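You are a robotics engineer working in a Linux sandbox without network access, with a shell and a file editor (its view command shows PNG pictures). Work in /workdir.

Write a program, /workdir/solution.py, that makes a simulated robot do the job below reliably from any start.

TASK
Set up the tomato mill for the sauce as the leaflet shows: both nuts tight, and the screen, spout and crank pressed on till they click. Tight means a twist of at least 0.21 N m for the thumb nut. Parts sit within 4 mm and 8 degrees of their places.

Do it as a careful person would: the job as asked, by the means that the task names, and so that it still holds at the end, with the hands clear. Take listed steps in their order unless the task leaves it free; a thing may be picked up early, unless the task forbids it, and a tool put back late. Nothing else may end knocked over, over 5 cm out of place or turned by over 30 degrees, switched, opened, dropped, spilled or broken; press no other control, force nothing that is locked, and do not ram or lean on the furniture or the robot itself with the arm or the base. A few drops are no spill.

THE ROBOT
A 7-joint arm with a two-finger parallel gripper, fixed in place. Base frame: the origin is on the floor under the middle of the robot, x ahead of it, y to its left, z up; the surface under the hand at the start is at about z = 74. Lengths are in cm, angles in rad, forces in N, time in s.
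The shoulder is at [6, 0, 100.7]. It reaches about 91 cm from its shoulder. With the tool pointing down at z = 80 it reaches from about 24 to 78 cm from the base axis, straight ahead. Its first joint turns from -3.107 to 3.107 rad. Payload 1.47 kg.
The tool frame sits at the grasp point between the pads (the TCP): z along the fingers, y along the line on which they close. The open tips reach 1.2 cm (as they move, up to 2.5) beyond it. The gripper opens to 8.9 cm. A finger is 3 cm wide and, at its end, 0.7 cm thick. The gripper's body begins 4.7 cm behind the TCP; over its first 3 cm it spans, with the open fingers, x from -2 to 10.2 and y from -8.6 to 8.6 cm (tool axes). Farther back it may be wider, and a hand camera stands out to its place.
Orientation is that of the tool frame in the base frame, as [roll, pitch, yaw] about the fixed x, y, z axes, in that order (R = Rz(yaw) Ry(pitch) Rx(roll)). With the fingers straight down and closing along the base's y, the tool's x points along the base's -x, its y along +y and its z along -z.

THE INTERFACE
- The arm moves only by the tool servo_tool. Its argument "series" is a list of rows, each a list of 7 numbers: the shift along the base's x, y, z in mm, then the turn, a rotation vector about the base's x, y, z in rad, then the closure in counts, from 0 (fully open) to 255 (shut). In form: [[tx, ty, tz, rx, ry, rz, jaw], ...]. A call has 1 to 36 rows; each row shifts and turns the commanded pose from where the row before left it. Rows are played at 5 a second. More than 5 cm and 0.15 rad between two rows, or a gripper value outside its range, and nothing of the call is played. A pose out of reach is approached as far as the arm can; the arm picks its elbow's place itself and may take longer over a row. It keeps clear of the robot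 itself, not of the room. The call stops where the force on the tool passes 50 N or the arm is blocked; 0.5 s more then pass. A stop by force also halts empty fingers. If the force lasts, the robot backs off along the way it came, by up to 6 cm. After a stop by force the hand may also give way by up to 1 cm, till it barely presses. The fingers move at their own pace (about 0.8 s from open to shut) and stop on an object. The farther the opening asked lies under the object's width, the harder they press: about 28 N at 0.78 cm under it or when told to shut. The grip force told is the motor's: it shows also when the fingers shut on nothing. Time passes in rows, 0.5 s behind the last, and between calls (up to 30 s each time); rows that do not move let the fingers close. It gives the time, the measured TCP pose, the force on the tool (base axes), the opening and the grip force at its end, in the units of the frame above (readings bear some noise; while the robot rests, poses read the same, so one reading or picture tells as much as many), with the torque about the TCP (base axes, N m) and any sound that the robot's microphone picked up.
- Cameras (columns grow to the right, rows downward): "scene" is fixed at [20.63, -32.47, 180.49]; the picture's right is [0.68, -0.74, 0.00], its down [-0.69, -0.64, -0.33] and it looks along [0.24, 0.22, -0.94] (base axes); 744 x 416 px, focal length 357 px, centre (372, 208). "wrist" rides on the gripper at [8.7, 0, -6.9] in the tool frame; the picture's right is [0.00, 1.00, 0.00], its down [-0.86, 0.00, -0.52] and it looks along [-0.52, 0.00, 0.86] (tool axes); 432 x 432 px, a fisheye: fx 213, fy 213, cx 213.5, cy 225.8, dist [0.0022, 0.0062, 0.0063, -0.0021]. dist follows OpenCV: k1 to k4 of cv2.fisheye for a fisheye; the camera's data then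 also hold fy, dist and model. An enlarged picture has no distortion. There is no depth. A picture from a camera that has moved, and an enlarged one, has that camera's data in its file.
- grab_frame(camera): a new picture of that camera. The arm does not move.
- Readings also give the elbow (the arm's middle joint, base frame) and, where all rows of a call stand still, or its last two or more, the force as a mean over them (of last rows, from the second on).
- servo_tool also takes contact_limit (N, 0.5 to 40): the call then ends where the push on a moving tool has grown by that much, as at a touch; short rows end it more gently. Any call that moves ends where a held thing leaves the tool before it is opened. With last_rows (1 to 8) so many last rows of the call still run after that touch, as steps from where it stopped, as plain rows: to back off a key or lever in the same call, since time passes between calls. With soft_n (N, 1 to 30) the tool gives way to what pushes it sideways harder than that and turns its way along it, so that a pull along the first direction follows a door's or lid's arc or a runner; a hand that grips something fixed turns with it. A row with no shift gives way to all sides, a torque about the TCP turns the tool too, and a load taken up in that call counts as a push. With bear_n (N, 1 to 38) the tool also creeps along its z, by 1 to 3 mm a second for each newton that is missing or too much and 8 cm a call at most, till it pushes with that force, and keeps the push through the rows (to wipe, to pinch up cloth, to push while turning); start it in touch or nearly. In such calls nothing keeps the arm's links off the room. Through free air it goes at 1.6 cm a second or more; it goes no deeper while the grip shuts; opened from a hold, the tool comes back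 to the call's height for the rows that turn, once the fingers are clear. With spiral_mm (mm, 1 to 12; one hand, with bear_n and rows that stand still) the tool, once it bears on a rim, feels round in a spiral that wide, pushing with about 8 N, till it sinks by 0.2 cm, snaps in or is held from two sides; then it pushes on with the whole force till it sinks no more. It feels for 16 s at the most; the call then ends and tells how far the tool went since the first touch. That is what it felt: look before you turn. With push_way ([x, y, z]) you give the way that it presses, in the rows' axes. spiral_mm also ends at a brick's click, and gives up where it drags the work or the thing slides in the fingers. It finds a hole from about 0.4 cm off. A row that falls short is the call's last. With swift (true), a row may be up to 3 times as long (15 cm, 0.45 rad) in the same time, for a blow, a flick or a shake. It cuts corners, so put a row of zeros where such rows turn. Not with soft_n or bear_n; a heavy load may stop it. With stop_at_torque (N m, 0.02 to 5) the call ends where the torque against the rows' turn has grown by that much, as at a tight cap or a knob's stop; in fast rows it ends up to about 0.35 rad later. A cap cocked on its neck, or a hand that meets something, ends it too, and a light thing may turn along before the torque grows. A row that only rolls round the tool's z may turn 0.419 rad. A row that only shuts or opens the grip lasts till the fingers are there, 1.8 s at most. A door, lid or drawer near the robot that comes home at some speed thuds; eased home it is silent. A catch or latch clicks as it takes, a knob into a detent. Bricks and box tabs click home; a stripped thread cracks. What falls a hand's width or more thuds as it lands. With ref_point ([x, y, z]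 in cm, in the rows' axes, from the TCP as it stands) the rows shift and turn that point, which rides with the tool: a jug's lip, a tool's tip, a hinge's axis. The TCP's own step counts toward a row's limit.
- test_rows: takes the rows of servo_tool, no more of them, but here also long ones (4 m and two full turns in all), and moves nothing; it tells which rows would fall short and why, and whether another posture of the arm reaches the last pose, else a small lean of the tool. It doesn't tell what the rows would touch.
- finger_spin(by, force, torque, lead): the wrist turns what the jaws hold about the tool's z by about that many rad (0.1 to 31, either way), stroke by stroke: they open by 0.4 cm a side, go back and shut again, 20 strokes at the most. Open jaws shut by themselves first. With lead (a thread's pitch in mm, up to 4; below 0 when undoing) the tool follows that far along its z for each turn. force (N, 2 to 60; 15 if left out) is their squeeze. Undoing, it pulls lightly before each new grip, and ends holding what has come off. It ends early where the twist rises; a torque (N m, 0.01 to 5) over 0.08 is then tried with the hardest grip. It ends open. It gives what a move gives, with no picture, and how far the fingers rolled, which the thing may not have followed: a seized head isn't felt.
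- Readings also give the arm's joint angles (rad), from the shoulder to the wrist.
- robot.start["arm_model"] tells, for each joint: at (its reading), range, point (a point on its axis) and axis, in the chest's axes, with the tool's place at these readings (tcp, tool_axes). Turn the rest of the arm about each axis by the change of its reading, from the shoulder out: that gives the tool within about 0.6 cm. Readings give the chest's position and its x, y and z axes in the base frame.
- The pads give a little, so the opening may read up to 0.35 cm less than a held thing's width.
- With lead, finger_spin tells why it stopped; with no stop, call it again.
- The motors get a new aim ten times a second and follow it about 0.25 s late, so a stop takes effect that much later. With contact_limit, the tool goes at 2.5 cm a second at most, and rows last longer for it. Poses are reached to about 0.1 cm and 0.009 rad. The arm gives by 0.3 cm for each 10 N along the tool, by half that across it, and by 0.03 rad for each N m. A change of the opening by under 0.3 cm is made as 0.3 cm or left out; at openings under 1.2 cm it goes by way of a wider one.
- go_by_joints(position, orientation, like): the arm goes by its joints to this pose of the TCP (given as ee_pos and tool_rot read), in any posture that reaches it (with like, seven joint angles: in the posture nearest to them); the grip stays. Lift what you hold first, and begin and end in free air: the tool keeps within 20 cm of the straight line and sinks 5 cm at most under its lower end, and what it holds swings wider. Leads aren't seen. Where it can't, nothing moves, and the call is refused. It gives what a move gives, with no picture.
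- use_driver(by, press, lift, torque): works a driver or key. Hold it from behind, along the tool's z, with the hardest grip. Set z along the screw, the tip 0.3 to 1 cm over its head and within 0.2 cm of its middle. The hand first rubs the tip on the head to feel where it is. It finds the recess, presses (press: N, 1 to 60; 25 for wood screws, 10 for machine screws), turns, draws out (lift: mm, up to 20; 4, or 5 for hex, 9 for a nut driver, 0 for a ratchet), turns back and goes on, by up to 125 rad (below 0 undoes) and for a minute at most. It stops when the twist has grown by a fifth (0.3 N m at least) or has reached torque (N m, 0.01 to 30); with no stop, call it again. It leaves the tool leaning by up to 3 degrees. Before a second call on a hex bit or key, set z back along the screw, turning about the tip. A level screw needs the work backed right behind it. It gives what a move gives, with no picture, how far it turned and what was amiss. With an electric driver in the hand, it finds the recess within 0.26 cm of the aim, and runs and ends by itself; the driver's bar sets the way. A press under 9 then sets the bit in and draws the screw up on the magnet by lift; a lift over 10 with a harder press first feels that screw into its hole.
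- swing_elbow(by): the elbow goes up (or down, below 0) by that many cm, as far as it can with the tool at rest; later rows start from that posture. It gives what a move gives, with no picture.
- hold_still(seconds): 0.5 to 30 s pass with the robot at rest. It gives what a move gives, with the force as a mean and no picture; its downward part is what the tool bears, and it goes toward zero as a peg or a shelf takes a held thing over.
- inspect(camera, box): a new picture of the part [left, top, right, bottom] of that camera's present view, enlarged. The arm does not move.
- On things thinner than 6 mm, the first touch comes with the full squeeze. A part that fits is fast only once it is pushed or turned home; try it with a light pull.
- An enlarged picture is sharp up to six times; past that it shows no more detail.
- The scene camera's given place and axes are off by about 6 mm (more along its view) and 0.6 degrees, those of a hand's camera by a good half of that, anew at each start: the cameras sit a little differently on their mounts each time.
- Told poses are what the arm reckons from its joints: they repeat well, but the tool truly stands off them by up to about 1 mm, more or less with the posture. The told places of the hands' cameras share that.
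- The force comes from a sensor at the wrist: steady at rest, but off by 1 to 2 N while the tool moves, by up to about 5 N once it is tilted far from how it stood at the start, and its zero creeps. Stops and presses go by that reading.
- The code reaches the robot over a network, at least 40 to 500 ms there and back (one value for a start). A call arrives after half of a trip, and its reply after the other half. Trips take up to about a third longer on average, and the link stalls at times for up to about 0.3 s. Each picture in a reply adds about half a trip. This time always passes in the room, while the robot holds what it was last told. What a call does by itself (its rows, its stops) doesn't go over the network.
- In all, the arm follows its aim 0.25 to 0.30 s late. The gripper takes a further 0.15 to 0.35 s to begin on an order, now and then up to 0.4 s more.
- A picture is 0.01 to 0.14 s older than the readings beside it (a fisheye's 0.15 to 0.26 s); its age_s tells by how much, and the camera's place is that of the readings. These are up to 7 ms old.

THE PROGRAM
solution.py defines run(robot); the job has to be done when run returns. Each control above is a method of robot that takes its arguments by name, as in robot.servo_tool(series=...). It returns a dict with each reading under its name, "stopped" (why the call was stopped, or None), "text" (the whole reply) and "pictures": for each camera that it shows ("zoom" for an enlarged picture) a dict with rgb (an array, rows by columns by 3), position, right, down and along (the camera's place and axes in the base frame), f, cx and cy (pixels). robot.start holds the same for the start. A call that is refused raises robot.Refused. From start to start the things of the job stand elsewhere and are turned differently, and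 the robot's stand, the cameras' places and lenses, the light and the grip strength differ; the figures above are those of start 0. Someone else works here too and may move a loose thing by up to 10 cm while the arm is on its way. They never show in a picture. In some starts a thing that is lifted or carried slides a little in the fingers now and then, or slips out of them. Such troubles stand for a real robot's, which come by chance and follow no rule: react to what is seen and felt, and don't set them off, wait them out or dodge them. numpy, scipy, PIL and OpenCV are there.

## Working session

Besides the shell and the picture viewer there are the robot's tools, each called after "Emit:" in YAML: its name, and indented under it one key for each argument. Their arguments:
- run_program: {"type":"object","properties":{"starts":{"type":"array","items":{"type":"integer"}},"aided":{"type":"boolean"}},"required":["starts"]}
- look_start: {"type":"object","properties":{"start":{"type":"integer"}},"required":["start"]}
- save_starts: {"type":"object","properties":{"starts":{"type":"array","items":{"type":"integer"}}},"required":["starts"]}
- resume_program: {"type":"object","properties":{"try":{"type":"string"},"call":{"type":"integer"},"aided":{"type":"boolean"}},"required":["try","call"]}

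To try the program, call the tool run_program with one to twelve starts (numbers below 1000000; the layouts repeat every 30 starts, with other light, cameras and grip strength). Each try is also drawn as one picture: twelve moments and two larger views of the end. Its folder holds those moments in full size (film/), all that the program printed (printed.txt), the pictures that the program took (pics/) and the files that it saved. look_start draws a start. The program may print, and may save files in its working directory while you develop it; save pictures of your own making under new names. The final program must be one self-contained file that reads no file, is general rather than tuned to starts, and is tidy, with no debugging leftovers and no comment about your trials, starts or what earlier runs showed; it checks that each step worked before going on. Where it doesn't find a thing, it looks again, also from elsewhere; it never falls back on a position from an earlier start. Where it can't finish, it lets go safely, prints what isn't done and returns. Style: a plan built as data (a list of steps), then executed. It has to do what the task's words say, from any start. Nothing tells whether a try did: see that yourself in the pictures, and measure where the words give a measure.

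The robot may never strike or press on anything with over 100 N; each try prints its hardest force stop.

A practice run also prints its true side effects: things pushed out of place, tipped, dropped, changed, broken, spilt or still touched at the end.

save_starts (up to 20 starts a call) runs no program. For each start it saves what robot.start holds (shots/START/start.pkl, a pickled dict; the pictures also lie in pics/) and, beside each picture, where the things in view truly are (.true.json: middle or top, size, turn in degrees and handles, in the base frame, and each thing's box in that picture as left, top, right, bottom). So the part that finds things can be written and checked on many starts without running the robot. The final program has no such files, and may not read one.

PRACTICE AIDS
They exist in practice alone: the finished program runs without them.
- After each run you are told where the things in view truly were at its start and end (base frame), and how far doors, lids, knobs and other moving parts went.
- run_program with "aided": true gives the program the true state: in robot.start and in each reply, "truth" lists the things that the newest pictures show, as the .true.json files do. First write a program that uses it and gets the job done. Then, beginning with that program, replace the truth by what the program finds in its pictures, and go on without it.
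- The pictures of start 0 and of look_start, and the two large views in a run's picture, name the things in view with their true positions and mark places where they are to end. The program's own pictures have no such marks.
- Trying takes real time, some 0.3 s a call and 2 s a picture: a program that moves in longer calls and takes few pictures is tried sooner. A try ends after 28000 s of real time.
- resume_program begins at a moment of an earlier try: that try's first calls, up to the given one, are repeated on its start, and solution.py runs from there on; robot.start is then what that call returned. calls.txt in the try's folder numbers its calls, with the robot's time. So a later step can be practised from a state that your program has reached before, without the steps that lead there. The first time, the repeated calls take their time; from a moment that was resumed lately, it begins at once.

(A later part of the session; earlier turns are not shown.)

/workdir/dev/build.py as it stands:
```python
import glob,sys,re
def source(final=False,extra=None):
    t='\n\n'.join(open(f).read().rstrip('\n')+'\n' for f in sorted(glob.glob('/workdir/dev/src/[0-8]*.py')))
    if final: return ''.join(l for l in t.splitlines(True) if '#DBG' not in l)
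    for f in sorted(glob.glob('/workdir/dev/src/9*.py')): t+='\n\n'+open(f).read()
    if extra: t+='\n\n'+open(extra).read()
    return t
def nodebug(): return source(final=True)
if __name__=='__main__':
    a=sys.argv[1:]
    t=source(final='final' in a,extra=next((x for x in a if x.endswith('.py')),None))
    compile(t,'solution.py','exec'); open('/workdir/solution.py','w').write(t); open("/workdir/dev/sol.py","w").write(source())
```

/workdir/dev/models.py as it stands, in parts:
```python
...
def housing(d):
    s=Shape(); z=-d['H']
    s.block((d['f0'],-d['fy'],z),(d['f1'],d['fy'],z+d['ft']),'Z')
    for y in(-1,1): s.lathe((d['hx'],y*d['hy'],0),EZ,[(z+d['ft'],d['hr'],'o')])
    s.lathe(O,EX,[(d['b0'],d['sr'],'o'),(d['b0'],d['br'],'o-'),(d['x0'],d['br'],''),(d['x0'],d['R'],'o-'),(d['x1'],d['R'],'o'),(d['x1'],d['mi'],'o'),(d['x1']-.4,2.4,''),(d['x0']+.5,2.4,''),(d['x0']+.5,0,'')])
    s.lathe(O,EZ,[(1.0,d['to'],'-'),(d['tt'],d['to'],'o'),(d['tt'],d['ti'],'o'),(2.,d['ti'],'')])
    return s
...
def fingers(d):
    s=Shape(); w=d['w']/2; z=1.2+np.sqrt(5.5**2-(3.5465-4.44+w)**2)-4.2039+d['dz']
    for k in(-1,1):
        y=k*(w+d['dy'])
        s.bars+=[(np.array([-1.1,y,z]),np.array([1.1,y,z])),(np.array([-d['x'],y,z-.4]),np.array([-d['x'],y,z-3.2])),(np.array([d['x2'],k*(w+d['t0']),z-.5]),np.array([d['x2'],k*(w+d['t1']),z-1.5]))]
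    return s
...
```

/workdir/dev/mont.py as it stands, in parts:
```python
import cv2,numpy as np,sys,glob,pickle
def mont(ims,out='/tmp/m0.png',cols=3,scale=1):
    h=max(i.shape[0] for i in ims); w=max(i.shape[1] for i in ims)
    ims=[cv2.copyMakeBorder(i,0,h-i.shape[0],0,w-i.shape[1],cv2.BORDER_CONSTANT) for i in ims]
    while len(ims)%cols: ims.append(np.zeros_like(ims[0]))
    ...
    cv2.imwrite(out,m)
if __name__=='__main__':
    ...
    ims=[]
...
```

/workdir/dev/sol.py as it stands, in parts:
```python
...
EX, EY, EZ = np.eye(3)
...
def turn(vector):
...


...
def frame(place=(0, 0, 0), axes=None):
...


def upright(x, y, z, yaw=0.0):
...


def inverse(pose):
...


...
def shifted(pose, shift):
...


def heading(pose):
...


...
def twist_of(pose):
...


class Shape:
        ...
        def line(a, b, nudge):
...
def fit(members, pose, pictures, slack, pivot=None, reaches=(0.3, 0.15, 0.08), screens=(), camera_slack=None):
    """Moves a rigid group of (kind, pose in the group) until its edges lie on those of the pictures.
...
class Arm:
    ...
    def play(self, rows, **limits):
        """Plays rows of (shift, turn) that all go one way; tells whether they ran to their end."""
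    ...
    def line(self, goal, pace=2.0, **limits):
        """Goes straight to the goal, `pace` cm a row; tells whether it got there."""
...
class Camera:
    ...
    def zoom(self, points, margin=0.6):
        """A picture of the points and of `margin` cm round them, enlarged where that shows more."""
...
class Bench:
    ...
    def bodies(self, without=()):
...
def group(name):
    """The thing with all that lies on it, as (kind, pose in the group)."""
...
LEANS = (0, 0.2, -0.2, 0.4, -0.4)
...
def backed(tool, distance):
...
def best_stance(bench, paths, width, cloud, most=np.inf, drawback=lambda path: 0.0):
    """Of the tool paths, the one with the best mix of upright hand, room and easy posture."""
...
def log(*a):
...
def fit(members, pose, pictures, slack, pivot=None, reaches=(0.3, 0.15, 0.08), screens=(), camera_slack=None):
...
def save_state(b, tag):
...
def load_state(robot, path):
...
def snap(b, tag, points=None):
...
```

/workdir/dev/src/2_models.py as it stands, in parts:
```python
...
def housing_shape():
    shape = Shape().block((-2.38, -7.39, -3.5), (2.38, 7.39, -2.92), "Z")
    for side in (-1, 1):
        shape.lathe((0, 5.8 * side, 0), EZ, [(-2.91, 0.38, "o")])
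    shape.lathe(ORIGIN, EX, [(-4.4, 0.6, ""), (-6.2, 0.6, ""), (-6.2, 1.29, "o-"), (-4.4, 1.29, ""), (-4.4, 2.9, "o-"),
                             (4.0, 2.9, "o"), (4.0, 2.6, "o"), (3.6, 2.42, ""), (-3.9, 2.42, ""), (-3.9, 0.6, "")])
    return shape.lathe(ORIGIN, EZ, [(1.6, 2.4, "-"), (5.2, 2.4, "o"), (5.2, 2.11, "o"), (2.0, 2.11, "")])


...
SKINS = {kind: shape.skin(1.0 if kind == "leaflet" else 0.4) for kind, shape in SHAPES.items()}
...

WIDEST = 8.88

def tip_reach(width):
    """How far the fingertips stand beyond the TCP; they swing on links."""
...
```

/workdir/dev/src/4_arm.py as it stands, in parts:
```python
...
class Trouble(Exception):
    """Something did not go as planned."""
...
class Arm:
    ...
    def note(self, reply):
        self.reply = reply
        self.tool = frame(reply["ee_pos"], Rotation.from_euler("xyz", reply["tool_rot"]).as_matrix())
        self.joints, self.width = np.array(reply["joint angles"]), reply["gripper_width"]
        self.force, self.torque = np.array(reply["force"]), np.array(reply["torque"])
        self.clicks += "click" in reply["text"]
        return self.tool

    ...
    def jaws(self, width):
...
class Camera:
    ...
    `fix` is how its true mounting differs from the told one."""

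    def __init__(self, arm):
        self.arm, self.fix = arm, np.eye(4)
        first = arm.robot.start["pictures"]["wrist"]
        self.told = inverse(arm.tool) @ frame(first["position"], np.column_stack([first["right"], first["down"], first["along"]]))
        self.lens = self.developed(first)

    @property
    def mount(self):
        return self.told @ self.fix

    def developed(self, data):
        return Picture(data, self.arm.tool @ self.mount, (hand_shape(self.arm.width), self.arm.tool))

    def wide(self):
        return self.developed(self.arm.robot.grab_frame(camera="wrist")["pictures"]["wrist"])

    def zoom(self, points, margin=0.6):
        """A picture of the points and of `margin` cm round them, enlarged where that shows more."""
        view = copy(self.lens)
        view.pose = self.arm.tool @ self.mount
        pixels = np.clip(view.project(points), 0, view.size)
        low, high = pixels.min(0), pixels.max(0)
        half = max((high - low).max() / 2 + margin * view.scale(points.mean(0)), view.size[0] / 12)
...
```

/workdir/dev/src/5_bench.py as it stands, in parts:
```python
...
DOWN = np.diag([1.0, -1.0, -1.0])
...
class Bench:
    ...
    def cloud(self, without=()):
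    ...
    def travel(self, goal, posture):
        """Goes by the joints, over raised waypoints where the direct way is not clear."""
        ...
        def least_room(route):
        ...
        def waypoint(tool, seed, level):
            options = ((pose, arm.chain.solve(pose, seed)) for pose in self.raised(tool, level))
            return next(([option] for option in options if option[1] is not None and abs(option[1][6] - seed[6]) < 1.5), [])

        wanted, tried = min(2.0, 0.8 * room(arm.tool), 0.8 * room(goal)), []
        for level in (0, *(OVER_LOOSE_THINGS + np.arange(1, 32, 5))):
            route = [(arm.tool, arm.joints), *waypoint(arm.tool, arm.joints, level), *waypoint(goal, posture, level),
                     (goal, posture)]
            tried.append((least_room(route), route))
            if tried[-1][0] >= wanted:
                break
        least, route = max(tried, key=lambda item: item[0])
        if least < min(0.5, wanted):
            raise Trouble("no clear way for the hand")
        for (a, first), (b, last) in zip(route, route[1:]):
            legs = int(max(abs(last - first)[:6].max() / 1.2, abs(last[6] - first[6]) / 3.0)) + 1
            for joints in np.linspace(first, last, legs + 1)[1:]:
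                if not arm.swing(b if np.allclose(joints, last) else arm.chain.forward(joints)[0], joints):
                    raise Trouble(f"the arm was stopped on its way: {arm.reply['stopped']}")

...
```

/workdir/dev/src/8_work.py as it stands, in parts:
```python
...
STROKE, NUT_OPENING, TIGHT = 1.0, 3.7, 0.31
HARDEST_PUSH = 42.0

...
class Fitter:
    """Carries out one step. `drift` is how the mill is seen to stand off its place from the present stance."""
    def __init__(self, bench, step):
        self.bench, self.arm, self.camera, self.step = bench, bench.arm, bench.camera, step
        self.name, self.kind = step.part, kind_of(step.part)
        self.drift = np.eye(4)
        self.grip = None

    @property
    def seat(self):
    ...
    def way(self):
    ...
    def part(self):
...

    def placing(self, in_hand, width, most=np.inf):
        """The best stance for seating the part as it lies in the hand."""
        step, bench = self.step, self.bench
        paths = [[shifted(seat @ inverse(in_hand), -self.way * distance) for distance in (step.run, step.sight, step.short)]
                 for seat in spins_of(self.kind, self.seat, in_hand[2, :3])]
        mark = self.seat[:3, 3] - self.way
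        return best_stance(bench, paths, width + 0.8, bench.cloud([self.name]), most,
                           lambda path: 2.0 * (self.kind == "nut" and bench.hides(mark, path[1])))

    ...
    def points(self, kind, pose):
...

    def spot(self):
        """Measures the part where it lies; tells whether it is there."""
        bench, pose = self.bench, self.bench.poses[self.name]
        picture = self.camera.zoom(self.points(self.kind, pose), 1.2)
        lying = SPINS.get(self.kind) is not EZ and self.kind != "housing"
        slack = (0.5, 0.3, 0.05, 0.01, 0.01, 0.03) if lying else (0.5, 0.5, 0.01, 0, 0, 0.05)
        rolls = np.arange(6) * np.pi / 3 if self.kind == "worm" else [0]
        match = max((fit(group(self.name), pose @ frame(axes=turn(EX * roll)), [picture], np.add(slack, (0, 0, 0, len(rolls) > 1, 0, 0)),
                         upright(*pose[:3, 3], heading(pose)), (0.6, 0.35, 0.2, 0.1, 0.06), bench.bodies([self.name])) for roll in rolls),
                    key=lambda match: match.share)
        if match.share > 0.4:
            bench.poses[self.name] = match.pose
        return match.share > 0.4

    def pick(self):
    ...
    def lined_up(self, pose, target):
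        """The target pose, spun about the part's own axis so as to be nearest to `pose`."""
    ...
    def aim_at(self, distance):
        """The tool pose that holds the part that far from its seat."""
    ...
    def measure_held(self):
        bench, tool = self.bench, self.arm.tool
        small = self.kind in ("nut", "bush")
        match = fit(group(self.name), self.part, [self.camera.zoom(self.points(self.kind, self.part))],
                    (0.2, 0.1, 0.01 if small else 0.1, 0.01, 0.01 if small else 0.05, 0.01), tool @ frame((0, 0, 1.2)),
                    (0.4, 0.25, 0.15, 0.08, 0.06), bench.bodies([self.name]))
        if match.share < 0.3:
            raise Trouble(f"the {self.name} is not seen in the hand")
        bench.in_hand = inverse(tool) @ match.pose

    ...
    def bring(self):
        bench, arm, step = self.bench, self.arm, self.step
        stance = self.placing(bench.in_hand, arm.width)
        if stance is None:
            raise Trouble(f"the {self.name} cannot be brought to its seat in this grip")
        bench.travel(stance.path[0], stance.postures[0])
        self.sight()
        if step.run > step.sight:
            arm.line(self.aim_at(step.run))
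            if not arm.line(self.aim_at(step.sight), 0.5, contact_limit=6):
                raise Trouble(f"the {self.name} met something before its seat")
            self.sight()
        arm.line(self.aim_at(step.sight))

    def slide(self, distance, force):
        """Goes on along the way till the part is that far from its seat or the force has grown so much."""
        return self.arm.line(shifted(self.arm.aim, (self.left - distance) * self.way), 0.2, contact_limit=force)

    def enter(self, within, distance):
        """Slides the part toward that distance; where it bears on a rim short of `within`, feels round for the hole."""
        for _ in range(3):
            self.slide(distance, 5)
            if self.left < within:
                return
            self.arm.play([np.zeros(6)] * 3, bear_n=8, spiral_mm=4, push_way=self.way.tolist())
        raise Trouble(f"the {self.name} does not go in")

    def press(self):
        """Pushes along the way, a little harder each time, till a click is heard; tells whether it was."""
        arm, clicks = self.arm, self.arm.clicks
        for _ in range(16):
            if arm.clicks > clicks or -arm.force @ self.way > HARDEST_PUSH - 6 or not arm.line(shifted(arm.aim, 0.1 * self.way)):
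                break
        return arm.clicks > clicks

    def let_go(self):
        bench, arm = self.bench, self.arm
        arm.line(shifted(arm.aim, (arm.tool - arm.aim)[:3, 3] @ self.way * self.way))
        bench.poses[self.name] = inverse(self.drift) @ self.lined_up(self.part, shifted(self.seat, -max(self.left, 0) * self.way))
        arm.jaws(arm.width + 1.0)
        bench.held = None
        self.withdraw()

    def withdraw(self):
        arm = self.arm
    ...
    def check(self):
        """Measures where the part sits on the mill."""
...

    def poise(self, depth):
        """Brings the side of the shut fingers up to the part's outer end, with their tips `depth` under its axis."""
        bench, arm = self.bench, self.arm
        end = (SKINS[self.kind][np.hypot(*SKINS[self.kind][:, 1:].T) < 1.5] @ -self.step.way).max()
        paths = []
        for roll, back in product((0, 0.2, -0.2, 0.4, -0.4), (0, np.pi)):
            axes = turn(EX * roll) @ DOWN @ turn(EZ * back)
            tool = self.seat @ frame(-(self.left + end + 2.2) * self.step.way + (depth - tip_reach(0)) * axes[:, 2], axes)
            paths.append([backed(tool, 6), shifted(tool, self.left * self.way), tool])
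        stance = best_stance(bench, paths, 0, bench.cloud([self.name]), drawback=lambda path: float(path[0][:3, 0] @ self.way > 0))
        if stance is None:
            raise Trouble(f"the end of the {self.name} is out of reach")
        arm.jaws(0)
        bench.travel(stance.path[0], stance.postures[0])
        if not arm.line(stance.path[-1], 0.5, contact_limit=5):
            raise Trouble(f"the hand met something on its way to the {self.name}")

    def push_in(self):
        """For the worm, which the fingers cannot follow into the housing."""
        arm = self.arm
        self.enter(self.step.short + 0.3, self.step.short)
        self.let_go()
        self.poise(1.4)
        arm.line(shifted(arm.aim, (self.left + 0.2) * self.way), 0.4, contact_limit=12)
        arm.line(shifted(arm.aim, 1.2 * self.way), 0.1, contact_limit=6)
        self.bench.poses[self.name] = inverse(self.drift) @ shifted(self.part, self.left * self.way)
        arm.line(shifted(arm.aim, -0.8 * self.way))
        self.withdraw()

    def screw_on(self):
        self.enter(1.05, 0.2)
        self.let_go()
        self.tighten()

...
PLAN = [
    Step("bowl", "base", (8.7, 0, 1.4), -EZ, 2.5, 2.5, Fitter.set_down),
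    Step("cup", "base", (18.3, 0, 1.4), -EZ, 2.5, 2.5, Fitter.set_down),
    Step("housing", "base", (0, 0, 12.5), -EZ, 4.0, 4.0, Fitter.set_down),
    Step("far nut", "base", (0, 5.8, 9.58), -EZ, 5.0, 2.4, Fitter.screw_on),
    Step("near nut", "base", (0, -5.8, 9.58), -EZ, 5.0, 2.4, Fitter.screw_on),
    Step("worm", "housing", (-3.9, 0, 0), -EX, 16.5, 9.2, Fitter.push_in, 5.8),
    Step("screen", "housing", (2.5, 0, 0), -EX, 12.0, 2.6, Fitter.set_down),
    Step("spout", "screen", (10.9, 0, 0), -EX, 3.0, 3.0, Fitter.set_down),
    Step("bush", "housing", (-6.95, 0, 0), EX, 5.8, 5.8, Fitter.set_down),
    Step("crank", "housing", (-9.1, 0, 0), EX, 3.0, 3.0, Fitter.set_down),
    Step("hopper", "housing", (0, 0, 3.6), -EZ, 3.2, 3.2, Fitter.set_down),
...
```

View /tmp/m1.png

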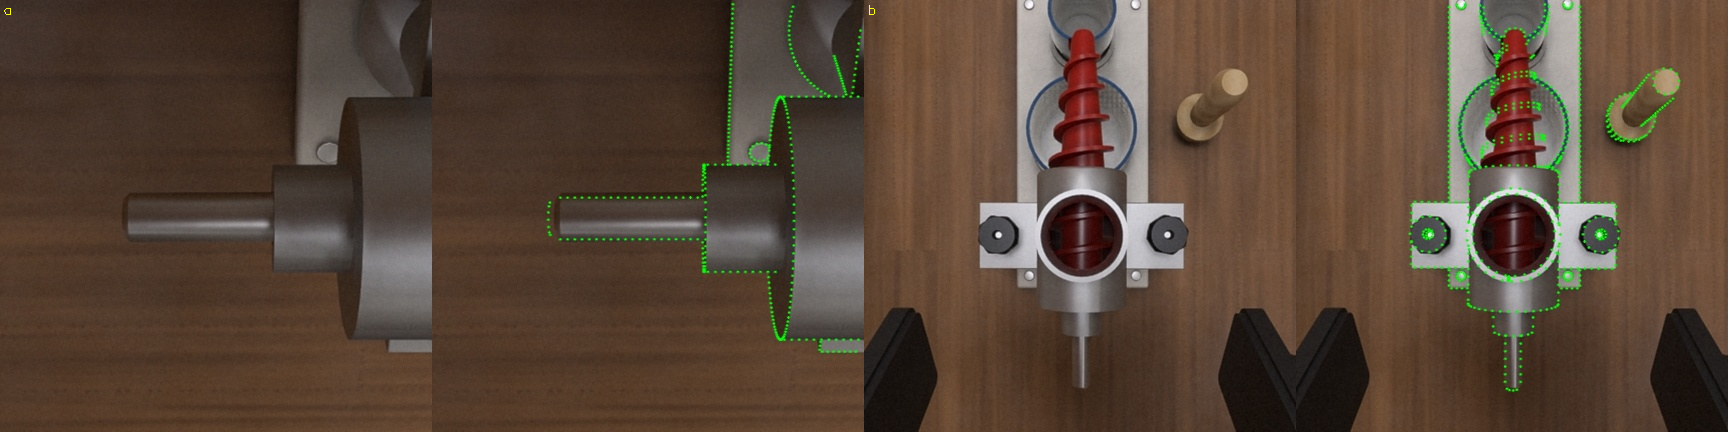

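View /tmp/m0.png

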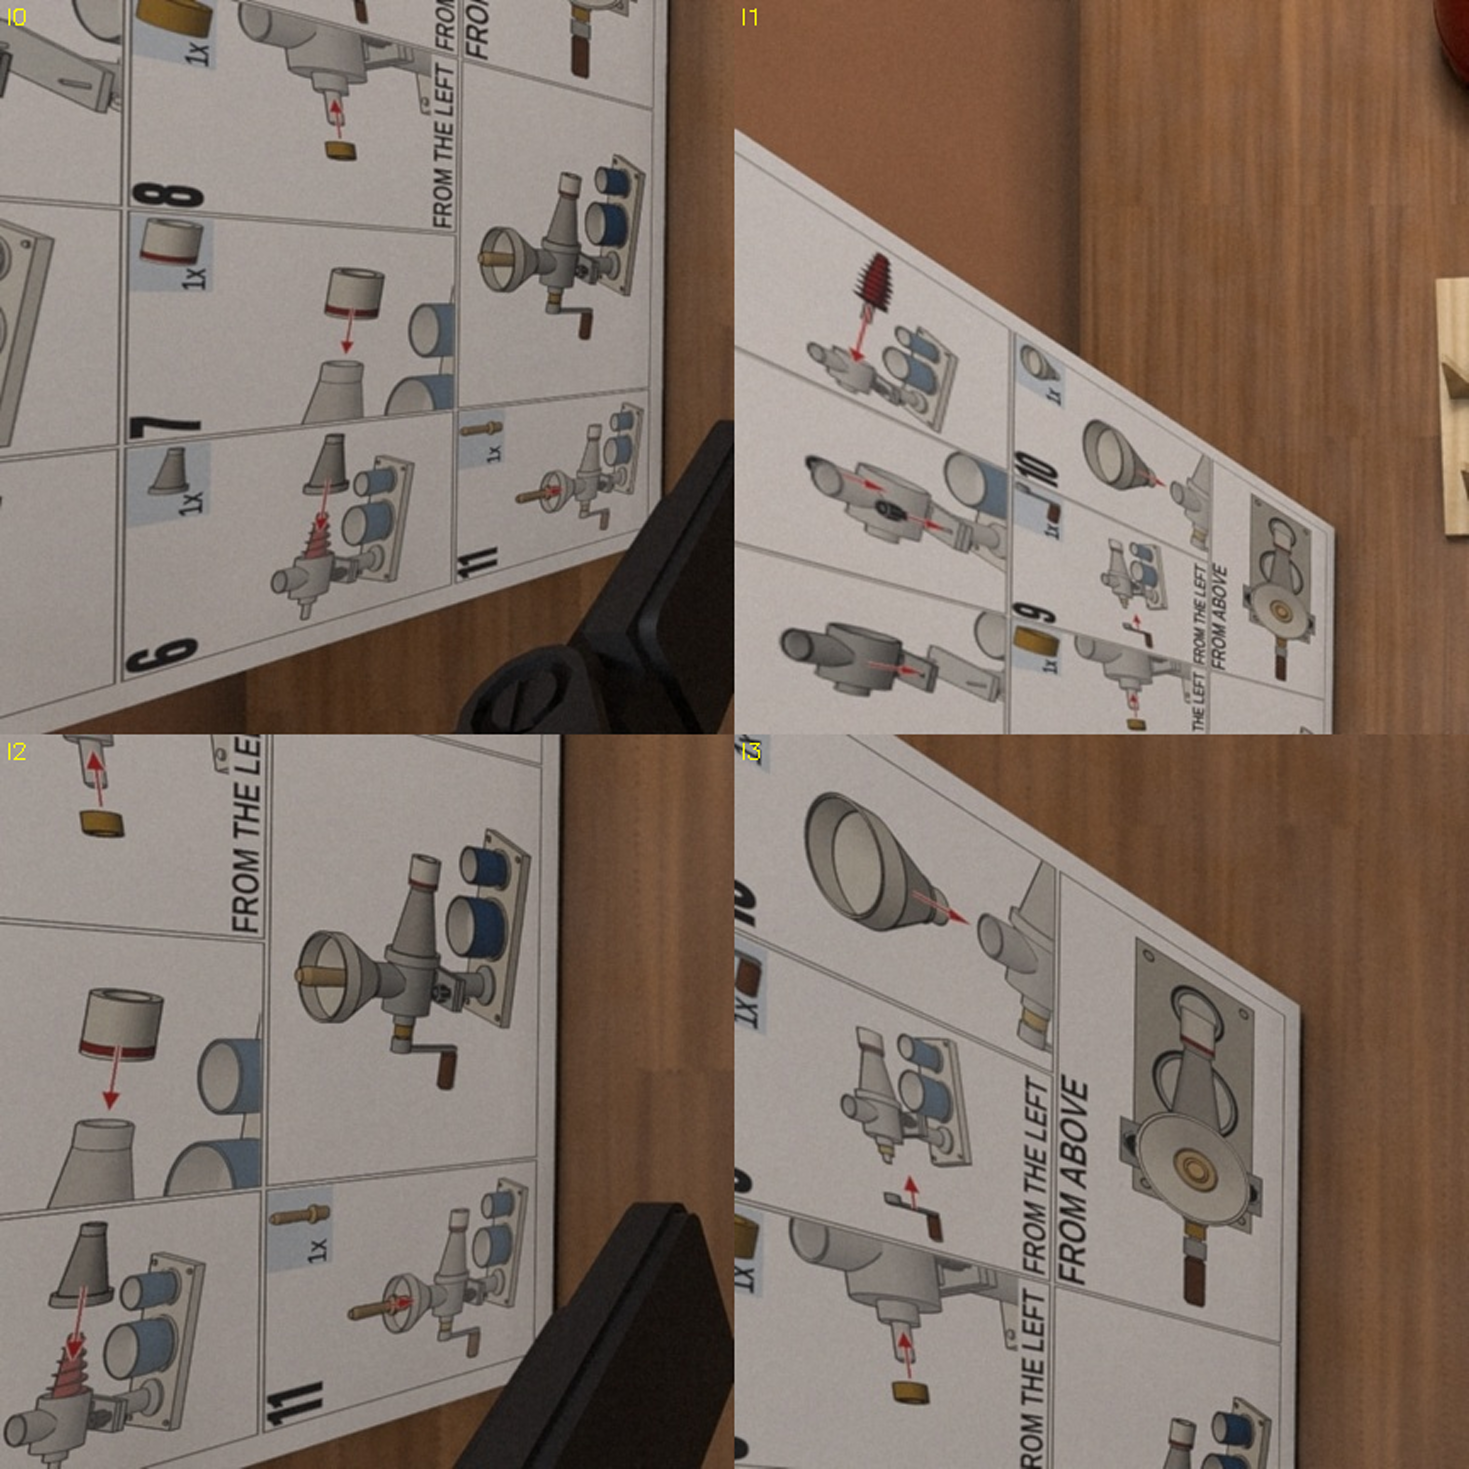

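```bash
cd /workdir/dev
python3 - <<'E'
s=open('src/2_models.py').read()
s=s.replace("(3.6, 2.42, \"\"), (-3.9, 2.42, \"\"), (-3.9, 0.6, \"\")","(3.6, 2.42, \"\"), (-3.2, 2.42, \"\"), (-3.2, 0.6, \"\")")
open('src/2_models.py','w').write(s)
s=open('src/8_work.py').read()
s=s.replace('(-3.9, 0, 0), -EX, 16.5, 9.2, Fitter.push_in, 5.8','(-3.2, 0, 0), -EX, 15.8, 8.5, Fitter.push_in, 5.1')
s=s.replace('(-9.1, 0, 0), EX, 3.0, 3.0','(-8.3, 0, 0), EX, 3.0, 3.0').replace("EX, 5.8, 5.8","EX, 5.0, 5.0")
s=s.replace('''        rolls = np.arange(6) * np.pi / 3 if self.kind == "worm" else [0]
        match = max((fit(group(self.name), pose @ frame(axes=turn(EX * roll)), [picture], np.add(slack, (0, 0, 0, len(rolls) > 1, 0, 0)),
                         upright(*pose[:3, 3], heading(pose)), (0.6, 0.35, 0.2, 0.1, 0.06), bench.bodies([self.name])) for roll in rolls),
                    key=lambda match: match.share)
''','''        match = self.match(pose, picture, slack, upright(*pose[:3, 3], heading(pose)), (0.6, 0.35, 0.2, 0.1, 0.06))
''')
s=s.replace('''    def spot(self):''','''    def match(self, pose, picture, slack, pivot, reaches):
        """Fits the part. The worm may have rolled any way about its axis, which is the pivot's x."""
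        rolls = np.arange(6) * np.pi / 3 if self.kind == "worm" else [0]
        return max((fit(group(self.name), pose @ frame(axes=turn(EX * roll)), [picture], np.add(slack, (0, 0, 0, len(rolls) > 1, 0, 0)),
                        pivot, reaches, self.bench.bodies([self.name])) for roll in rolls), key=lambda match: match.share)

    def spot(self):''')
s=s.replace('''        match = fit(group(self.name), self.part, [self.camera.zoom(self.points(self.kind, self.part))],
                    np.r_[0.08 + 0.2 * abs(self.step.way), 0.3 if self.kind == "worm" else 0.01, 0.01, 0.01],
                    frame(self.part[:3, 3], self.seat[:3, :3]), (0.4, 0.25, 0.15, 0.08, 0.06), bench.bodies([self.name]))
''','''        match = self.match(self.part, self.camera.zoom(self.points(self.kind, self.part)),
                           np.r_[0.08 + 0.2 * abs(self.step.way), 0.01, 0.01, 0.01],
                           frame(self.part[:3, 3], self.seat[:3, :3]), (0.4, 0.25, 0.15, 0.08, 0.06))
''')
s=s.replace('''        arm.line(shifted(arm.aim, (self.left + 0.2) * self.way), 0.4, contact_limit=12)
        arm.line(shifted(arm.aim, 1.2 * self.way), 0.1, contact_limit=6)
''','''        arm.line(shifted(arm.aim, (self.left + 2.0) * self.way), 0.3, contact_limit=8)
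''')
open('src/8_work.py','w').write(s)
E
cat > x2.py <<'E'
def run(robot):
    b = load_state(robot, '/workdir/runs/020_start0/state_b.pkl'); arm = b.arm
    f = Fitter(b, PLAN[5])
    f.drift = frame((-0.02, -0.06, -0.02))
    f.push_in(); f.check(); b.mill.append('worm')
    save_state(b, 6)
    f = Fitter(b, PLAN[6]); f.pick(); save_state(b, 'a'); f.bring()
    snap(b, 'sight'); save_state(b, 'b'); log(f.drift)
    f.slide(-0.3, 5); log('left', f.left)
    snap(b, 'in'); save_state(b, 'c')
    for n in (10, 18, 26, 33, 38):
        arm.play([np.zeros(6)] * 8, bear_n=n, push_way=f.way.tolist()); log('left', f.left, twist_of(inverse(f.seat) @ f.lined_up(f.part, f.seat)), twist_of(inverse(f.lined_up(f.part, f.seat)) @ f.part).round(3).tolist())
        if arm.clicks: break
    snap(b, 'pressed')
E
python3 build.py x2.py
```

```text
(no output)
```

Emit:
resume_program:
  try: "020_start0"
  call: 359

```text
start 0: the program ran to its end; ended at 923 s after 45 calls; force stops 0; side effects: mill housing is still touched; picture: runs/023_start0/film.png
truly, at the start (base frame, cm): mill housing middle [62.0, 32.5, 78.3], turned -45.0 degrees; mill worm middle [70.4, -31.2, 79.0], turned -20.0 degrees; spacer bush middle [38.6, 28.5, 77.0], turned -49.0 degrees; hopper middle [48.6, -42.0, 77.7], turned -75.0 degrees; tomato pusher middle [45.5, -8.2, 79.4], turned -68.0 degrees; pulp bowl middle [35.5, 4.4, 76.5], turned 66.0 degrees; skin cup middle [46.3, 21.4, 76.5], turned -98.0 degrees; thumb nut middle [43.5, -16.5, 75.0], turned -101.0 degrees; thumb nut middle [39.3, 17.8, 75.0], turned 63.0 degrees; cone screen middle [60.8, -29.2, 79.1], turned 81.0 degrees; skin spout middle [64.4, -40.6, 79.0], turned 96.0 degrees; mill crank middle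 [31.8, 33.7, 77.1], turned 53.0 degrees; crank rest middle [33.7, 32.2, 75.2], turned -37.0 degrees
truly, at the end (base frame, cm): mill housing middle [52.7, 6.0, 87.4], turned 89.0 degrees; spacer bush middle [38.6, 28.5, 77.0], turned -49.0 degrees; hopper middle [48.6, -42.0, 77.7], turned -75.0 degrees; tomato pusher middle [45.5, -8.2, 79.4], turned -68.0 degrees; pulp bowl middle [55.3, -3.5, 77.9], turned 51.0 degrees; skin cup middle [57.8, -12.9, 77.9], turned -173.0 degrees; thumb nut middle [58.5, 6.4, 84.7], turned -78.0 degrees; thumb nut middle [47.3, 3.3, 84.7], turned -131.0 degrees; cone screen middle [55.3, -3.8, 86.6], turned 17.0 degrees; skin spout middle [64.4, -40.6, 79.0], turned 37.0 degrees; mill crank middle [31.8, 33.7, 77.1], turned 53.0 degrees; leaflet middle [84.8, 6.1, 87.3], turned -75.0 degrees; crank rest middle [33.7, 32.2, 75.2], turned -37.0 degrees; drying rack middle [66.2, -33.0, 76.3], turned -73.0 degrees
```

```bash
cd /workdir/runs/023_start0; /workdir/dev/lg log.txt | sed -n '8,$p'; ls fits | tail -1; python3 /workdir/dev/mont.py 2 1 sight.jpg in.jpg pressed.jpg; cp /tmp/m0.png /tmp/m1.png;  python3 /workdir/dev/mont.py 3 1.3 fits/00[89].jpg fits/01*.jpg
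```

```text
 #367 servo t857 [0.02 0. -6.] CL5 [58.17 -14.83 87.55] F [-0.4 -0.1 -0.1] T [0.01 -0.07 0.] w 0.00 
 #368 servo t862 [-1.8 6.7 -0.] CL8 [56.76 -9.28 87.64] F [0. -2.5 0.2] T [-0.01 -0.07 -0.01] w 0.00 stopped in row 24: TOUCH
 #369 servo t864 [0.21 -0.77 0.] [56.97 -9.98 87.6] F [-0.6 0. 0.] T [0. -0.1 -0.01] w 0.00 
 #370 servo t865 [-0.01 -0. 4.] [56.99 -10.02 91.61] F [-0.4 -0.3 0.1] T [0.03 -0.07 -0.01] w 0.00 
 #371 servo t866 [-0.01 -0. 4.] [56.99 -9.97 95.55] F [-0.6 -0.3 0.5] T [0.04 -0.11 -0.01] w 0.00 
 #372 servo t868 [56.98 -9.98 95.6] F [-0.3 -0.2 0.] T [0.02 -0.05 -0.01] w 8.88 
 fit1 bowl+cup+housing+nut+nut share 0.70 [-0.05 -0.03 0.02] yaw 0.0 moved [-0. 0.12 0.01] [-0.05 0.02 0.03] 0.2s
 fit2 worm share 0.76 [52.11 8. 86.44] yaw -75.0 moved [0.06 -0. -0.08] [5.81 0.25 -0.07] 0.1s
 fit3 worm share 0.75 [52.12 7.99 86.43] yaw -75.0 moved [0.06 0. -0.08] [-53.75 0.23 0.06] 0.1s
 fit4 worm share 0.26 [52.16 7.91 86.51] yaw -75.1 moved [0.15 0.03 -0.01] [31.75 0.04 -0.13] 0.1s
 fit5 worm share 0.27 [52.11 7.97 86.5] yaw -75.0 moved [0.08 -0.01 -0.02] [55.18 0.28 -0.13] 0.1s
 fit6 worm share 0.48 [52.13 7.96 86.52] yaw -75.1 moved [0.09 0. 0.] [85.43 0.1 -0.28] 0.1s
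 fit7 worm share 0.76 [52.11 8.01 86.44] yaw -75.0 moved [0.05 -0.01 -0.08] [65.19 0.21 -0.17] 0.1s
CHECK worm 0.756 [0.05 -0.01 -0.08 2.25 0. -0.01]
== state 6 at call 374
 #375 go_by t873 [59.62 -24.71 89.07] F [-0.4 -0.3 0.1] T [0.04 -0.06 -0.01] w 8.88 [-0.42 0.48 -0.02 1.62 0.02 1.05 0.82] 
 #376 servo t875 [59.54 -24.85 88.98] F [-0.4 -0.2 0.2] T [0.03 -0.07 -0.01] w 8.88 
 fit8 screen share 0.64 [58.87 -23.23 79.04] yaw -72.7 moved [0.02 -0.12 -0.] [0. 0.09 -0.16] 0.1s
 #378 servo t877 [-0.13 -0.01 -4.59] [59.44 -24.87 84.44] F [-0.5 -0.2 0.2] T [0.01 -0.07 -0.01] w 8.40 
 #379 servo t879 [-0.02 0.06 -4.5] CL6 [59.4 -24.73 79.87] F [-0.8 -0.2 0.4] T [0.01 -0.11 -0.02] w 8.40 
 #380 servo t882 [59.39 -24.73 79.87] F [-0.3 -0.3 0.1] T [0.03 -0.08 -0.04] w 6.56 
 #381 servo t883 [0. -0.01 1.5] [59.37 -24.72 81.4] F [-0.5 -0.2 -0.9] T [0.06 -0.07 -0.01] w 6.56 
 #382 servo t885 [0.01 -0.03 4.5] [59.37 -24.74 85.94] F [-0.4 -0.5 -0.8] T [0.1 -0.06 -0.01] w 6.56 
== state a at call 382
 #383 go_by t888 [53.07 -21.79 122.25] F [-0.5 -0.6 -0.8] T [0.12 -0.07 0.] w 6.56 [-0.41 0.44 -0.06 0.68 0.04 2.04 0.82] 
 #384 go_by t890 [57.16 -10.72 122.21] F [-0.4 -0.3 -0.7] T [0.06 -0.05 -0.01] w 6.56 [-0.19 0.43 -0.03 0.7 0.01 2.01 1.1] 
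 #385 go_by t893 [62.51 -11.78 105.6] F [-0.5 -0.4 -1.] T [0.08 -0.08 0.] w 6.56 [-0.17 0.36 -0.04 1.33 0.01 1.46 1.1] 
 #386 go_by t894 [57.16 -10.61 87.42] F [-0.5 -0.5 -0.7] T [0.09 -0.07 -0.01] w 6.56 [-0.16 0.28 -0.05 1.97 0.01 0.89 1.1] 
 #387 hold_ t896 [57.19 -10.61 87.44] F [-0.5 -0.3 -0.8] T [0.08 -0.07 -0.01] w 6.56 
 fit9 screen share 0.79 [56.71 -9.09 86.62] yaw -75.0 moved [-0.02 0.03 -0.02] [0.01 -0.3 -0.09] 0.1s
 fit10 bowl+cup+housing+nut+nut+worm share 0.69 [-0.06 0.06 0.02] yaw 0.0 moved [-0.03 0.03 0.] [0.05 0.02 0.05] 0.2s
 #390 servo t898 [0.01 0.03 -0.03] [57.19 -10.61 87.44] F [-0.4 -0.4 -0.7] T [0.08 -0.05 -0.01] w 6.56 
 #391 servo t903 [-2.44 9.08 0.] CL6 [54.71 -1.45 87.39] F [-0.6 -0.4 -0.8] T [0.08 -0.08 -0.01] w 6.56 
 #392 hold_ t904 [54.71 -1.47 87.39] F [-0.4 -0.4 -0.8] T [0.08 -0.06 -0.01] w 6.56 
 fit11 screen share 0.74 [54.22 0.05 86.56] yaw -75.0 moved [0. 0.24 -0.03] 0.1s
 fit12 bowl+cup+housing+nut+nut+worm share 0.88 [-0.1 0.08 0.02] yaw 0.1 moved [-0.04 0.03 0.] [0.01 0. 0.03] 0.2s
 #395 servo t906 [-0.03 0.02 0.] [54.71 -1.47 87.39] F [-0.6 -0.2 -0.8] T [0.06 -0.09 -0.01] w 6.56 
== state b at call 396
[[1. -0. 0. -0.1]
 [0. 1. -0. 0.08]
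 [-0. 0. 1. 0.02]
 [0. 0. 0. 1.]]
 #397 servo t910 [-0.75 2.79 0.] CL5 [54.11 0.76 87.36] F [0.5 0.6 -2.2] T [0.04 -0.27 0.01] w 6.56 heard: snap | stopped in row 15: TOUCH
left 0.278
== state c at call 398
 #399 servo t913 {'bear_n': 10, 'push_way': [-0.260166609980339, 0.9655636293604047, 0.0004612024517065257]} [54.1 0.77 87.36] F [3.4 -8.5 -2.8] T [0. -0.19 0.22] w 6.56 
left 0.272 [0. 0. 0. 0. -0. 0.] [0.272, 0.024, -0.015, 0.0, -0.01, -0.003]
 #400 servo t915 {'bear_n': 18, 'push_way': [-0.260166609980339, 0.9655636293604047, 0.0004612024517065257]} [54.1 0.79 87.36] F [7.2 -16.4 -4.1] T [-0.11 -0.03 0.32] w 6.56 
left 0.257 [0. 0. 0. 0. -0. 0.] [0.257, 0.033, -0.023, 0.0, -0.015, -0.005]
 #401 servo t918 {'bear_n': 26, 'push_way': [-0.260166609980339, 0.9655636293604047, 0.0004612024517065257]} [54.11 0.82 87.37] F [12.8 -23.2 -6.8] T [-0.27 -0.11 0.24] w 6.56 
left 0.234 [0. 0. 0. 0. 0. 0.] [0.234, 0.066, -0.021, 0.0, -0.02, -0.015]
 #402 servo t920 {'bear_n': 33, 'push_way': [-0.260166609980339, 0.9655636293604047, 0.0004612024517065257]} [53.83 1.77 87.45] F [8.1 -16.9 -3.4] T [-0.26 -0.23 0.23] w 6.56 
left -0.755 [0. 0. 0. 0. -0. 0.] [-0.755, 0.037, 0.057, 0.0, -0.021, -0.01]
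 #403 servo t922 {'bear_n': 38, 'push_way': [-0.260166609980339, 0.9655636293604047, 0.0004612024517065257]} [52.86 5.34 87.37] F [-1.4 2.3 0.5] T [0.16 -0.03 0.] w 5.60 | stopped in row 8: the held thing left the tool; the commanded pose is now the measured o
left -4.463 [0. 0. 0. 0. 0. 0.] [-4.463, 0.013, -0.007, 0.0, -0.01, -0.001]
012.pkl
```

View /tmp/m0.png

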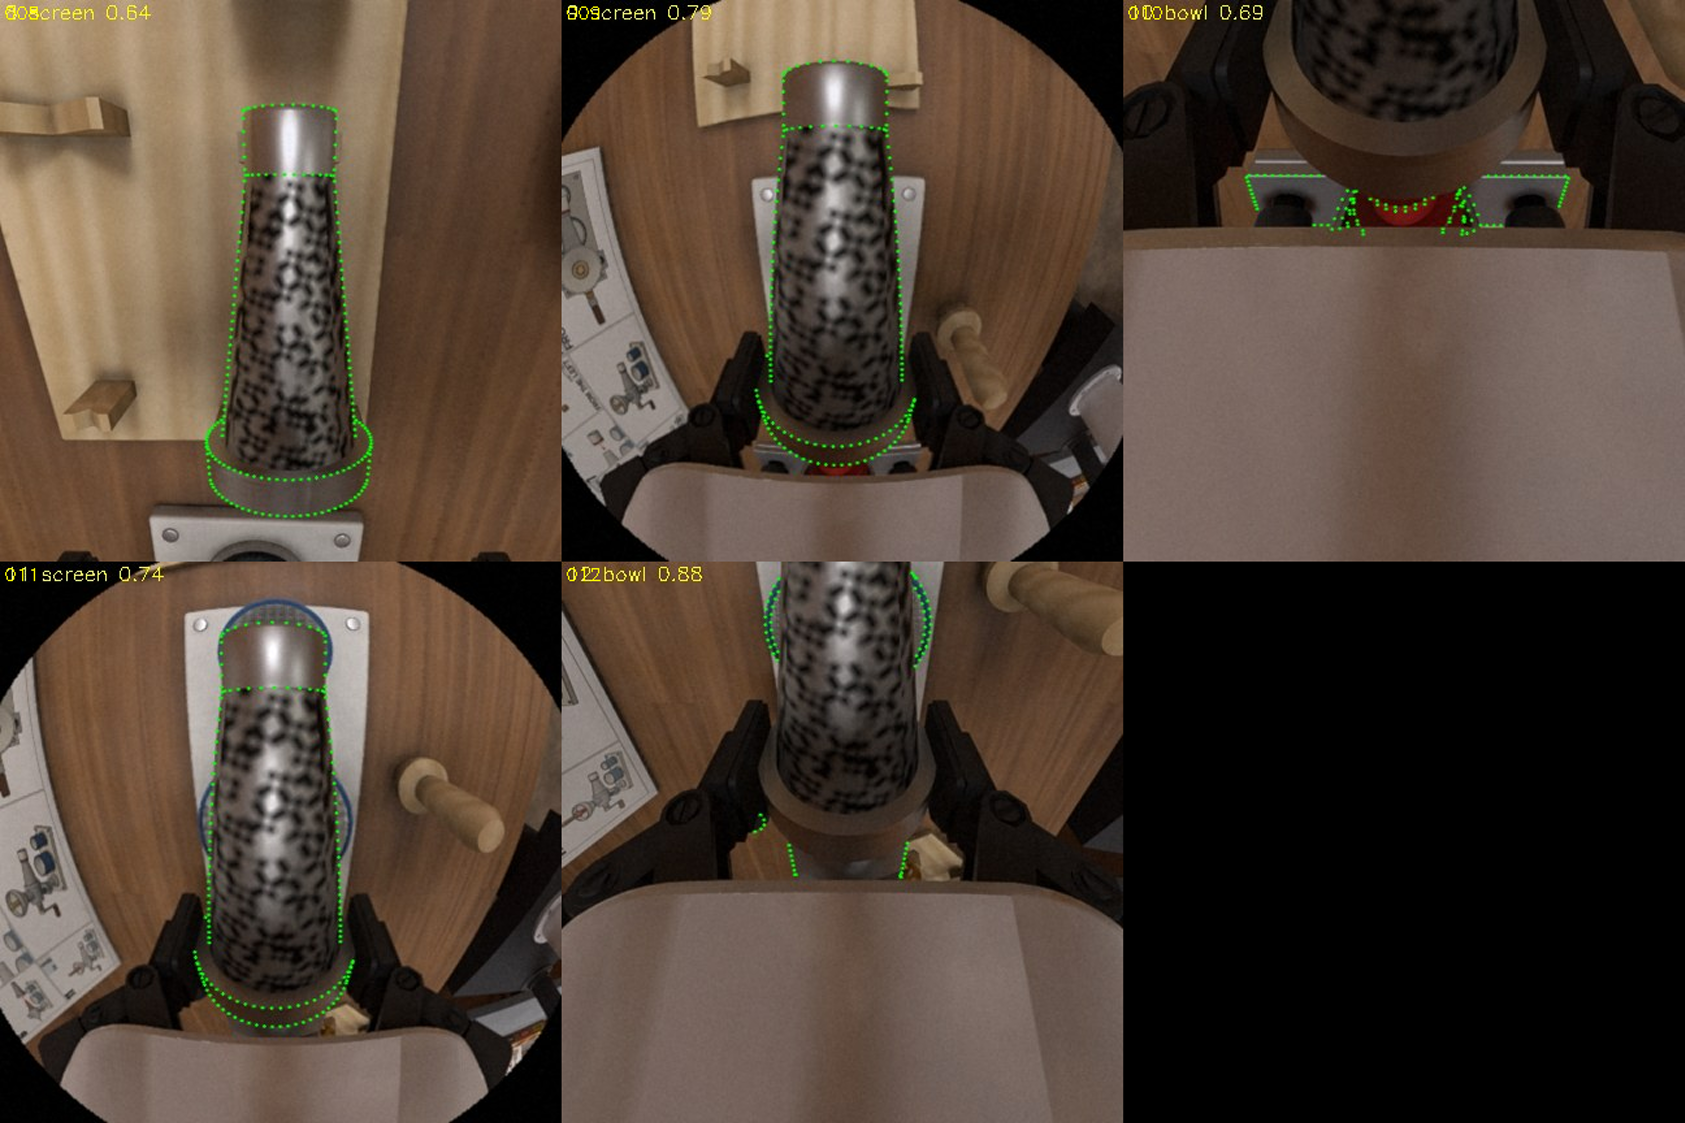

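```bash
cd /workdir/dev
python3 - <<'E'
s=open('src/4_arm.py').read()
s=s.replace('''self.clicks += "click" in reply["text"]''','''self.clicks += any(sound in reply["text"] for sound in ("click", "snap"))''')
open('src/4_arm.py','w').write(s)
s=open('src/5_bench.py').read()
s=s.replace('''tried.append((least_room(route), route))
            if tried[-1][0] >= wanted:
                break
        least, route = max(tried, key=lambda item: item[0])''','''tried.append((least_room(route), route))
            if tried[-1][0] >= wanted:
                break
        least, route = next(item for item in tried if item[0] >= min(wanted, max(least for least, _ in tried) - 0.2))''')
open('src/5_bench.py','w').write(s)
s=open('src/8_work.py').read()
s=s.replace("HARDEST_PUSH = 42.0","HARDEST_PUSH, PUSH_IN_GRIP = 42.0, 18.0")
s=s.replace('''        self.grip = None
''','''        self.grip, self.idle, self.clicks = None, np.zeros(3), bench.arm.clicks
''',1)
s=s.replace('''    def placing(self''','''    @property
    def push(self):
        return (self.idle - self.arm.force) @ self.way

    @property
    def clicked(self):
        return self.arm.clicks > self.clicks

    def placing(self''',1)
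s=s.replace('''        arm.line(self.aim_at(step.sight))

''','''        arm.line(self.aim_at(step.sight))
        self.idle, self.clicks = arm.force, arm.clicks

''',1)
a=s.index("    def enter(");b=s.index("    def let_go(")
s=s[:a]+'''    def enter(self, within, distance):
        """Slides the part toward that distance; where it bears on a rim short of `within`, feels round for the hole."""
        arm = self.arm
        for _ in range(3):
            self.slide(distance, 5)
            if self.left < within:
                return
            arm.play([np.zeros(6)] * 3, bear_n=8, spiral_mm=4, push_way=self.way.tolist())
            arm.aim = shifted(arm.tool, max(self.push, 0) / 20 * self.way)
            self.ease()
        raise Trouble(f"the {self.name} does not go in")

    def press(self, force):
        """Pushes along the way, a little harder each time, till a click is heard or the force is reached."""
        arm = self.arm
        for _ in range(20):
            if self.clicked or self.push > force or self.left < -0.5 or not arm.line(shifted(arm.aim, 0.2 * self.way)):
                break
        self.ease()

    def ease(self):
        """Takes the push off."""
        arm = self.arm
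        arm.line(shifted(arm.aim, min((arm.tool - arm.aim)[:3, 3] @ self.way, 0) * self.way), 0.5)

'''+s[b:]
s=s.replace('''        arm.line(shifted(arm.aim, (arm.tool - arm.aim)[:3, 3] @ self.way * self.way))
        bench.poses[self.name] = inverse(self.drift) @ self.lined_up(self.part, shifted(self.seat, -max(self.left, 0) * self.way))
        arm.jaws(arm.width + 1.0)
        bench.held = None
        self.withdraw()
''','''        self.release()
        arm.jaws(arm.width + 1.0)
        self.withdraw()
''').replace('''    def let_go(self):
        bench, arm = self.bench, self.arm
''','''    def release(self):
        """Books the part as lying on the mill's line, as far along as the hand has brought it."""
        pose = self.lined_up(self.part, shifted(self.seat, -max(self.left, 0) * self.way))
        self.bench.poses[self.name], self.bench.held = inverse(self.drift) @ pose, None

    def let_go(self):
        arm = self.arm
''')
a=s.index("    def poise(");b=s.index("    def screw_on(")
s=s[:a]+'''    def shove(self, force):
        """Pushes the part home by its outer end, with the side of the shut fingers."""
        bench, arm = self.bench, self.arm
        core = SKINS[self.kind][np.hypot(*SKINS[self.kind][:, 1:].T) < 1.5]
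        reach = (core @ -self.step.way).max() + FINGER_BREADTH / 2
        paths = []
        for roll, back in product(LEANS, (0, np.pi)):
            axes = turn(EX * roll) @ DOWN @ turn(EZ * back)
            tool = self.seat @ frame(-(self.left + reach + 0.7) * self.step.way + (1.7 - tip_reach(0)) * axes[:, 2], axes)
            paths.append([backed(tool, 6), shifted(tool, self.left * self.way), tool])
        stance = best_stance(bench, paths, 0, bench.cloud([self.name]), drawback=lambda path: float(path[0][:3, 0] @ self.way > 0))
        if stance is None:
            raise Trouble(f"the end of the {self.name} is out of reach")
        arm.jaws(0)
        bench.travel(stance.path[0], stance.postures[0])
        if not arm.line(stance.path[-1], 0.5, contact_limit=5):
            raise Trouble(f"the hand met something on its way to the {self.name}")
        self.idle = arm.force
        bench.held, bench.in_hand = self.name, inverse(shifted(stance.path[-1], 0.7 * self.way)) @ self.part
        self.slide(-1.0, 8)
        self.press(force)
        self.release()
        arm.line(shifted(arm.aim, -0.8 * self.way))
        self.withdraw()

    def push_in(self):
        """For the worm, which the fingers cannot follow into the housing."""
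        self.enter(self.step.short + 0.3, self.step.short)
        self.let_go()
        self.shove(7)

    def click_on(self):
        self.enter(0.8, -0.3)
        self.press(PUSH_IN_GRIP)
        self.let_go()
        if not self.clicked:
            self.shove(HARDEST_PUSH)
        if not self.clicked:
            raise Trouble(f"the {self.name} did not click")

'''+s[b:]
s=s.replace('(2.5, 0, 0), -EX, 12.0, 2.6, Fitter.set_down','(2.8, 0, 0), -EX, 12.4, 2.3, Fitter.click_on')
s=s.replace('(10.9, 0, 0), -EX, 3.0, 3.0, Fitter.set_down','(11.2, 0, 0), -EX, 3.0, 3.0, Fitter.click_on')
s=s.replace('EX, 3.0, 3.0, Fitter.set_down','EX, 3.0, 3.0, Fitter.click_on')
open('src/8_work.py','w').write(s)
s=open('src/2_models.py').read()
s=s.replace("WIDEST = 8.88","WIDEST, FINGER_BREADTH = 8.88, 3.0")
open('src/2_models.py','w').write(s)
s=open('lg').read()
open('lg','w').write(s.replace('''s/ r[0-9]+ / /;''','''s/, .push_way.: [^}]*//; s/ r[0-9]+ / /;'''))
E
cat > x2.py <<'E'
def run(robot):
    b = load_state(robot, '/workdir/runs/023_start0/state_b.pkl'); arm = b.arm
    f = Fitter(b, PLAN[6]); f.idle = arm.force
    f.drift = frame((-0.04, 0.03, 0.0))
    f.click_on(); f.check(); b.mill.append('screen')
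    save_state(b, 7)
    for i in range(7, 12):
        log('== step', PLAN[i].part)
        f = Fitter(b, PLAN[i]); f.pick(); save_state(b, f'{i}a'); f.bring()
        snap(b, f'sight{i}'); save_state(b, f'{i}b')
        f.step.mate(f); f.check(); b.mill.append(f.name); save_state(b, i + 1)
E
python3 build.py x2.py
```

```text
(no output)
```

Emit:
resume_program:
  try: "023_start0"
  call: 396

```text
start 0: the program crashed; ended at 1049 s after 89 calls; force stops 0; side effects: none; picture: runs/024_start0/film.png
truly, at the start (base frame, cm): mill housing middle [62.0, 32.5, 78.3], turned -45.0 degrees; mill worm middle [70.4, -31.2, 79.0], turned -20.0 degrees; spacer bush middle [38.6, 28.5, 77.0], turned -49.0 degrees; hopper middle [48.6, -42.0, 77.7], turned -75.0 degrees; tomato pusher middle [45.5, -8.2, 79.4], turned -68.0 degrees; pulp bowl middle [35.5, 4.4, 76.5], turned 66.0 degrees; skin cup middle [46.3, 21.4, 76.5], turned -98.0 degrees; thumb nut middle [43.5, -16.5, 75.0], turned -101.0 degrees; thumb nut middle [39.3, 17.8, 75.0], turned 63.0 degrees; cone screen middle [60.8, -29.2, 79.1], turned 81.0 degrees; skin spout middle [64.4, -40.6, 79.0], turned 96.0 degrees; mill crank middle [31.8, 33.7, 77.1], turned 53.0 degrees; crank rest middle [33.7, 32.2, 75.2], turned -37.0 degrees
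truly, at the end (base frame, cm): mill housing middle [52.7, 6.0, 87.4], turned 39.0 degrees; mill worm middle [53.6, 2.6, 86.5], turned -162.0 degrees; spacer bush middle [51.2, 11.6, 86.5], turned 11.0 degrees; hopper middle [48.6, -42.0, 77.7], turned -75.0 degrees; tomato pusher middle [45.5, -8.2, 79.4], turned -68.0 degrees; pulp bowl middle [55.3, -3.5, 77.9], turned 51.0 degrees; skin cup middle [57.8, -12.9, 77.9], turned -173.0 degrees; thumb nut middle [58.5, 6.4, 84.7], turned -78.0 degrees; thumb nut middle [47.3, 3.3, 84.7], turned -131.0 degrees; cone screen middle [55.3, -3.8, 86.6], turned 19.0 degrees; skin spout middle [57.2, -10.6, 86.6], turned -165.0 degrees; mill crank middle [50.1, 15.8, 82.8], turned 101.0 degrees; crank rest middle [33.7, 32.3, 75.2], turned -37.0 degrees; leaflet middle [84.8, 6.1, 87.3], turned -75.0 degrees
Traceback (most recent call last):
  File "solution.py", line 1591, in run
    f.step.mate(f); f.check(); b.mill.append(f.name); save_state(b, i + 1)
    ~~~~~~~~~~~^^^
  File "solution.py", line 1402, in click_on
    raise Trouble(f"the {self.name} did not click")
<run_path>.Trouble: the crank did not click
```

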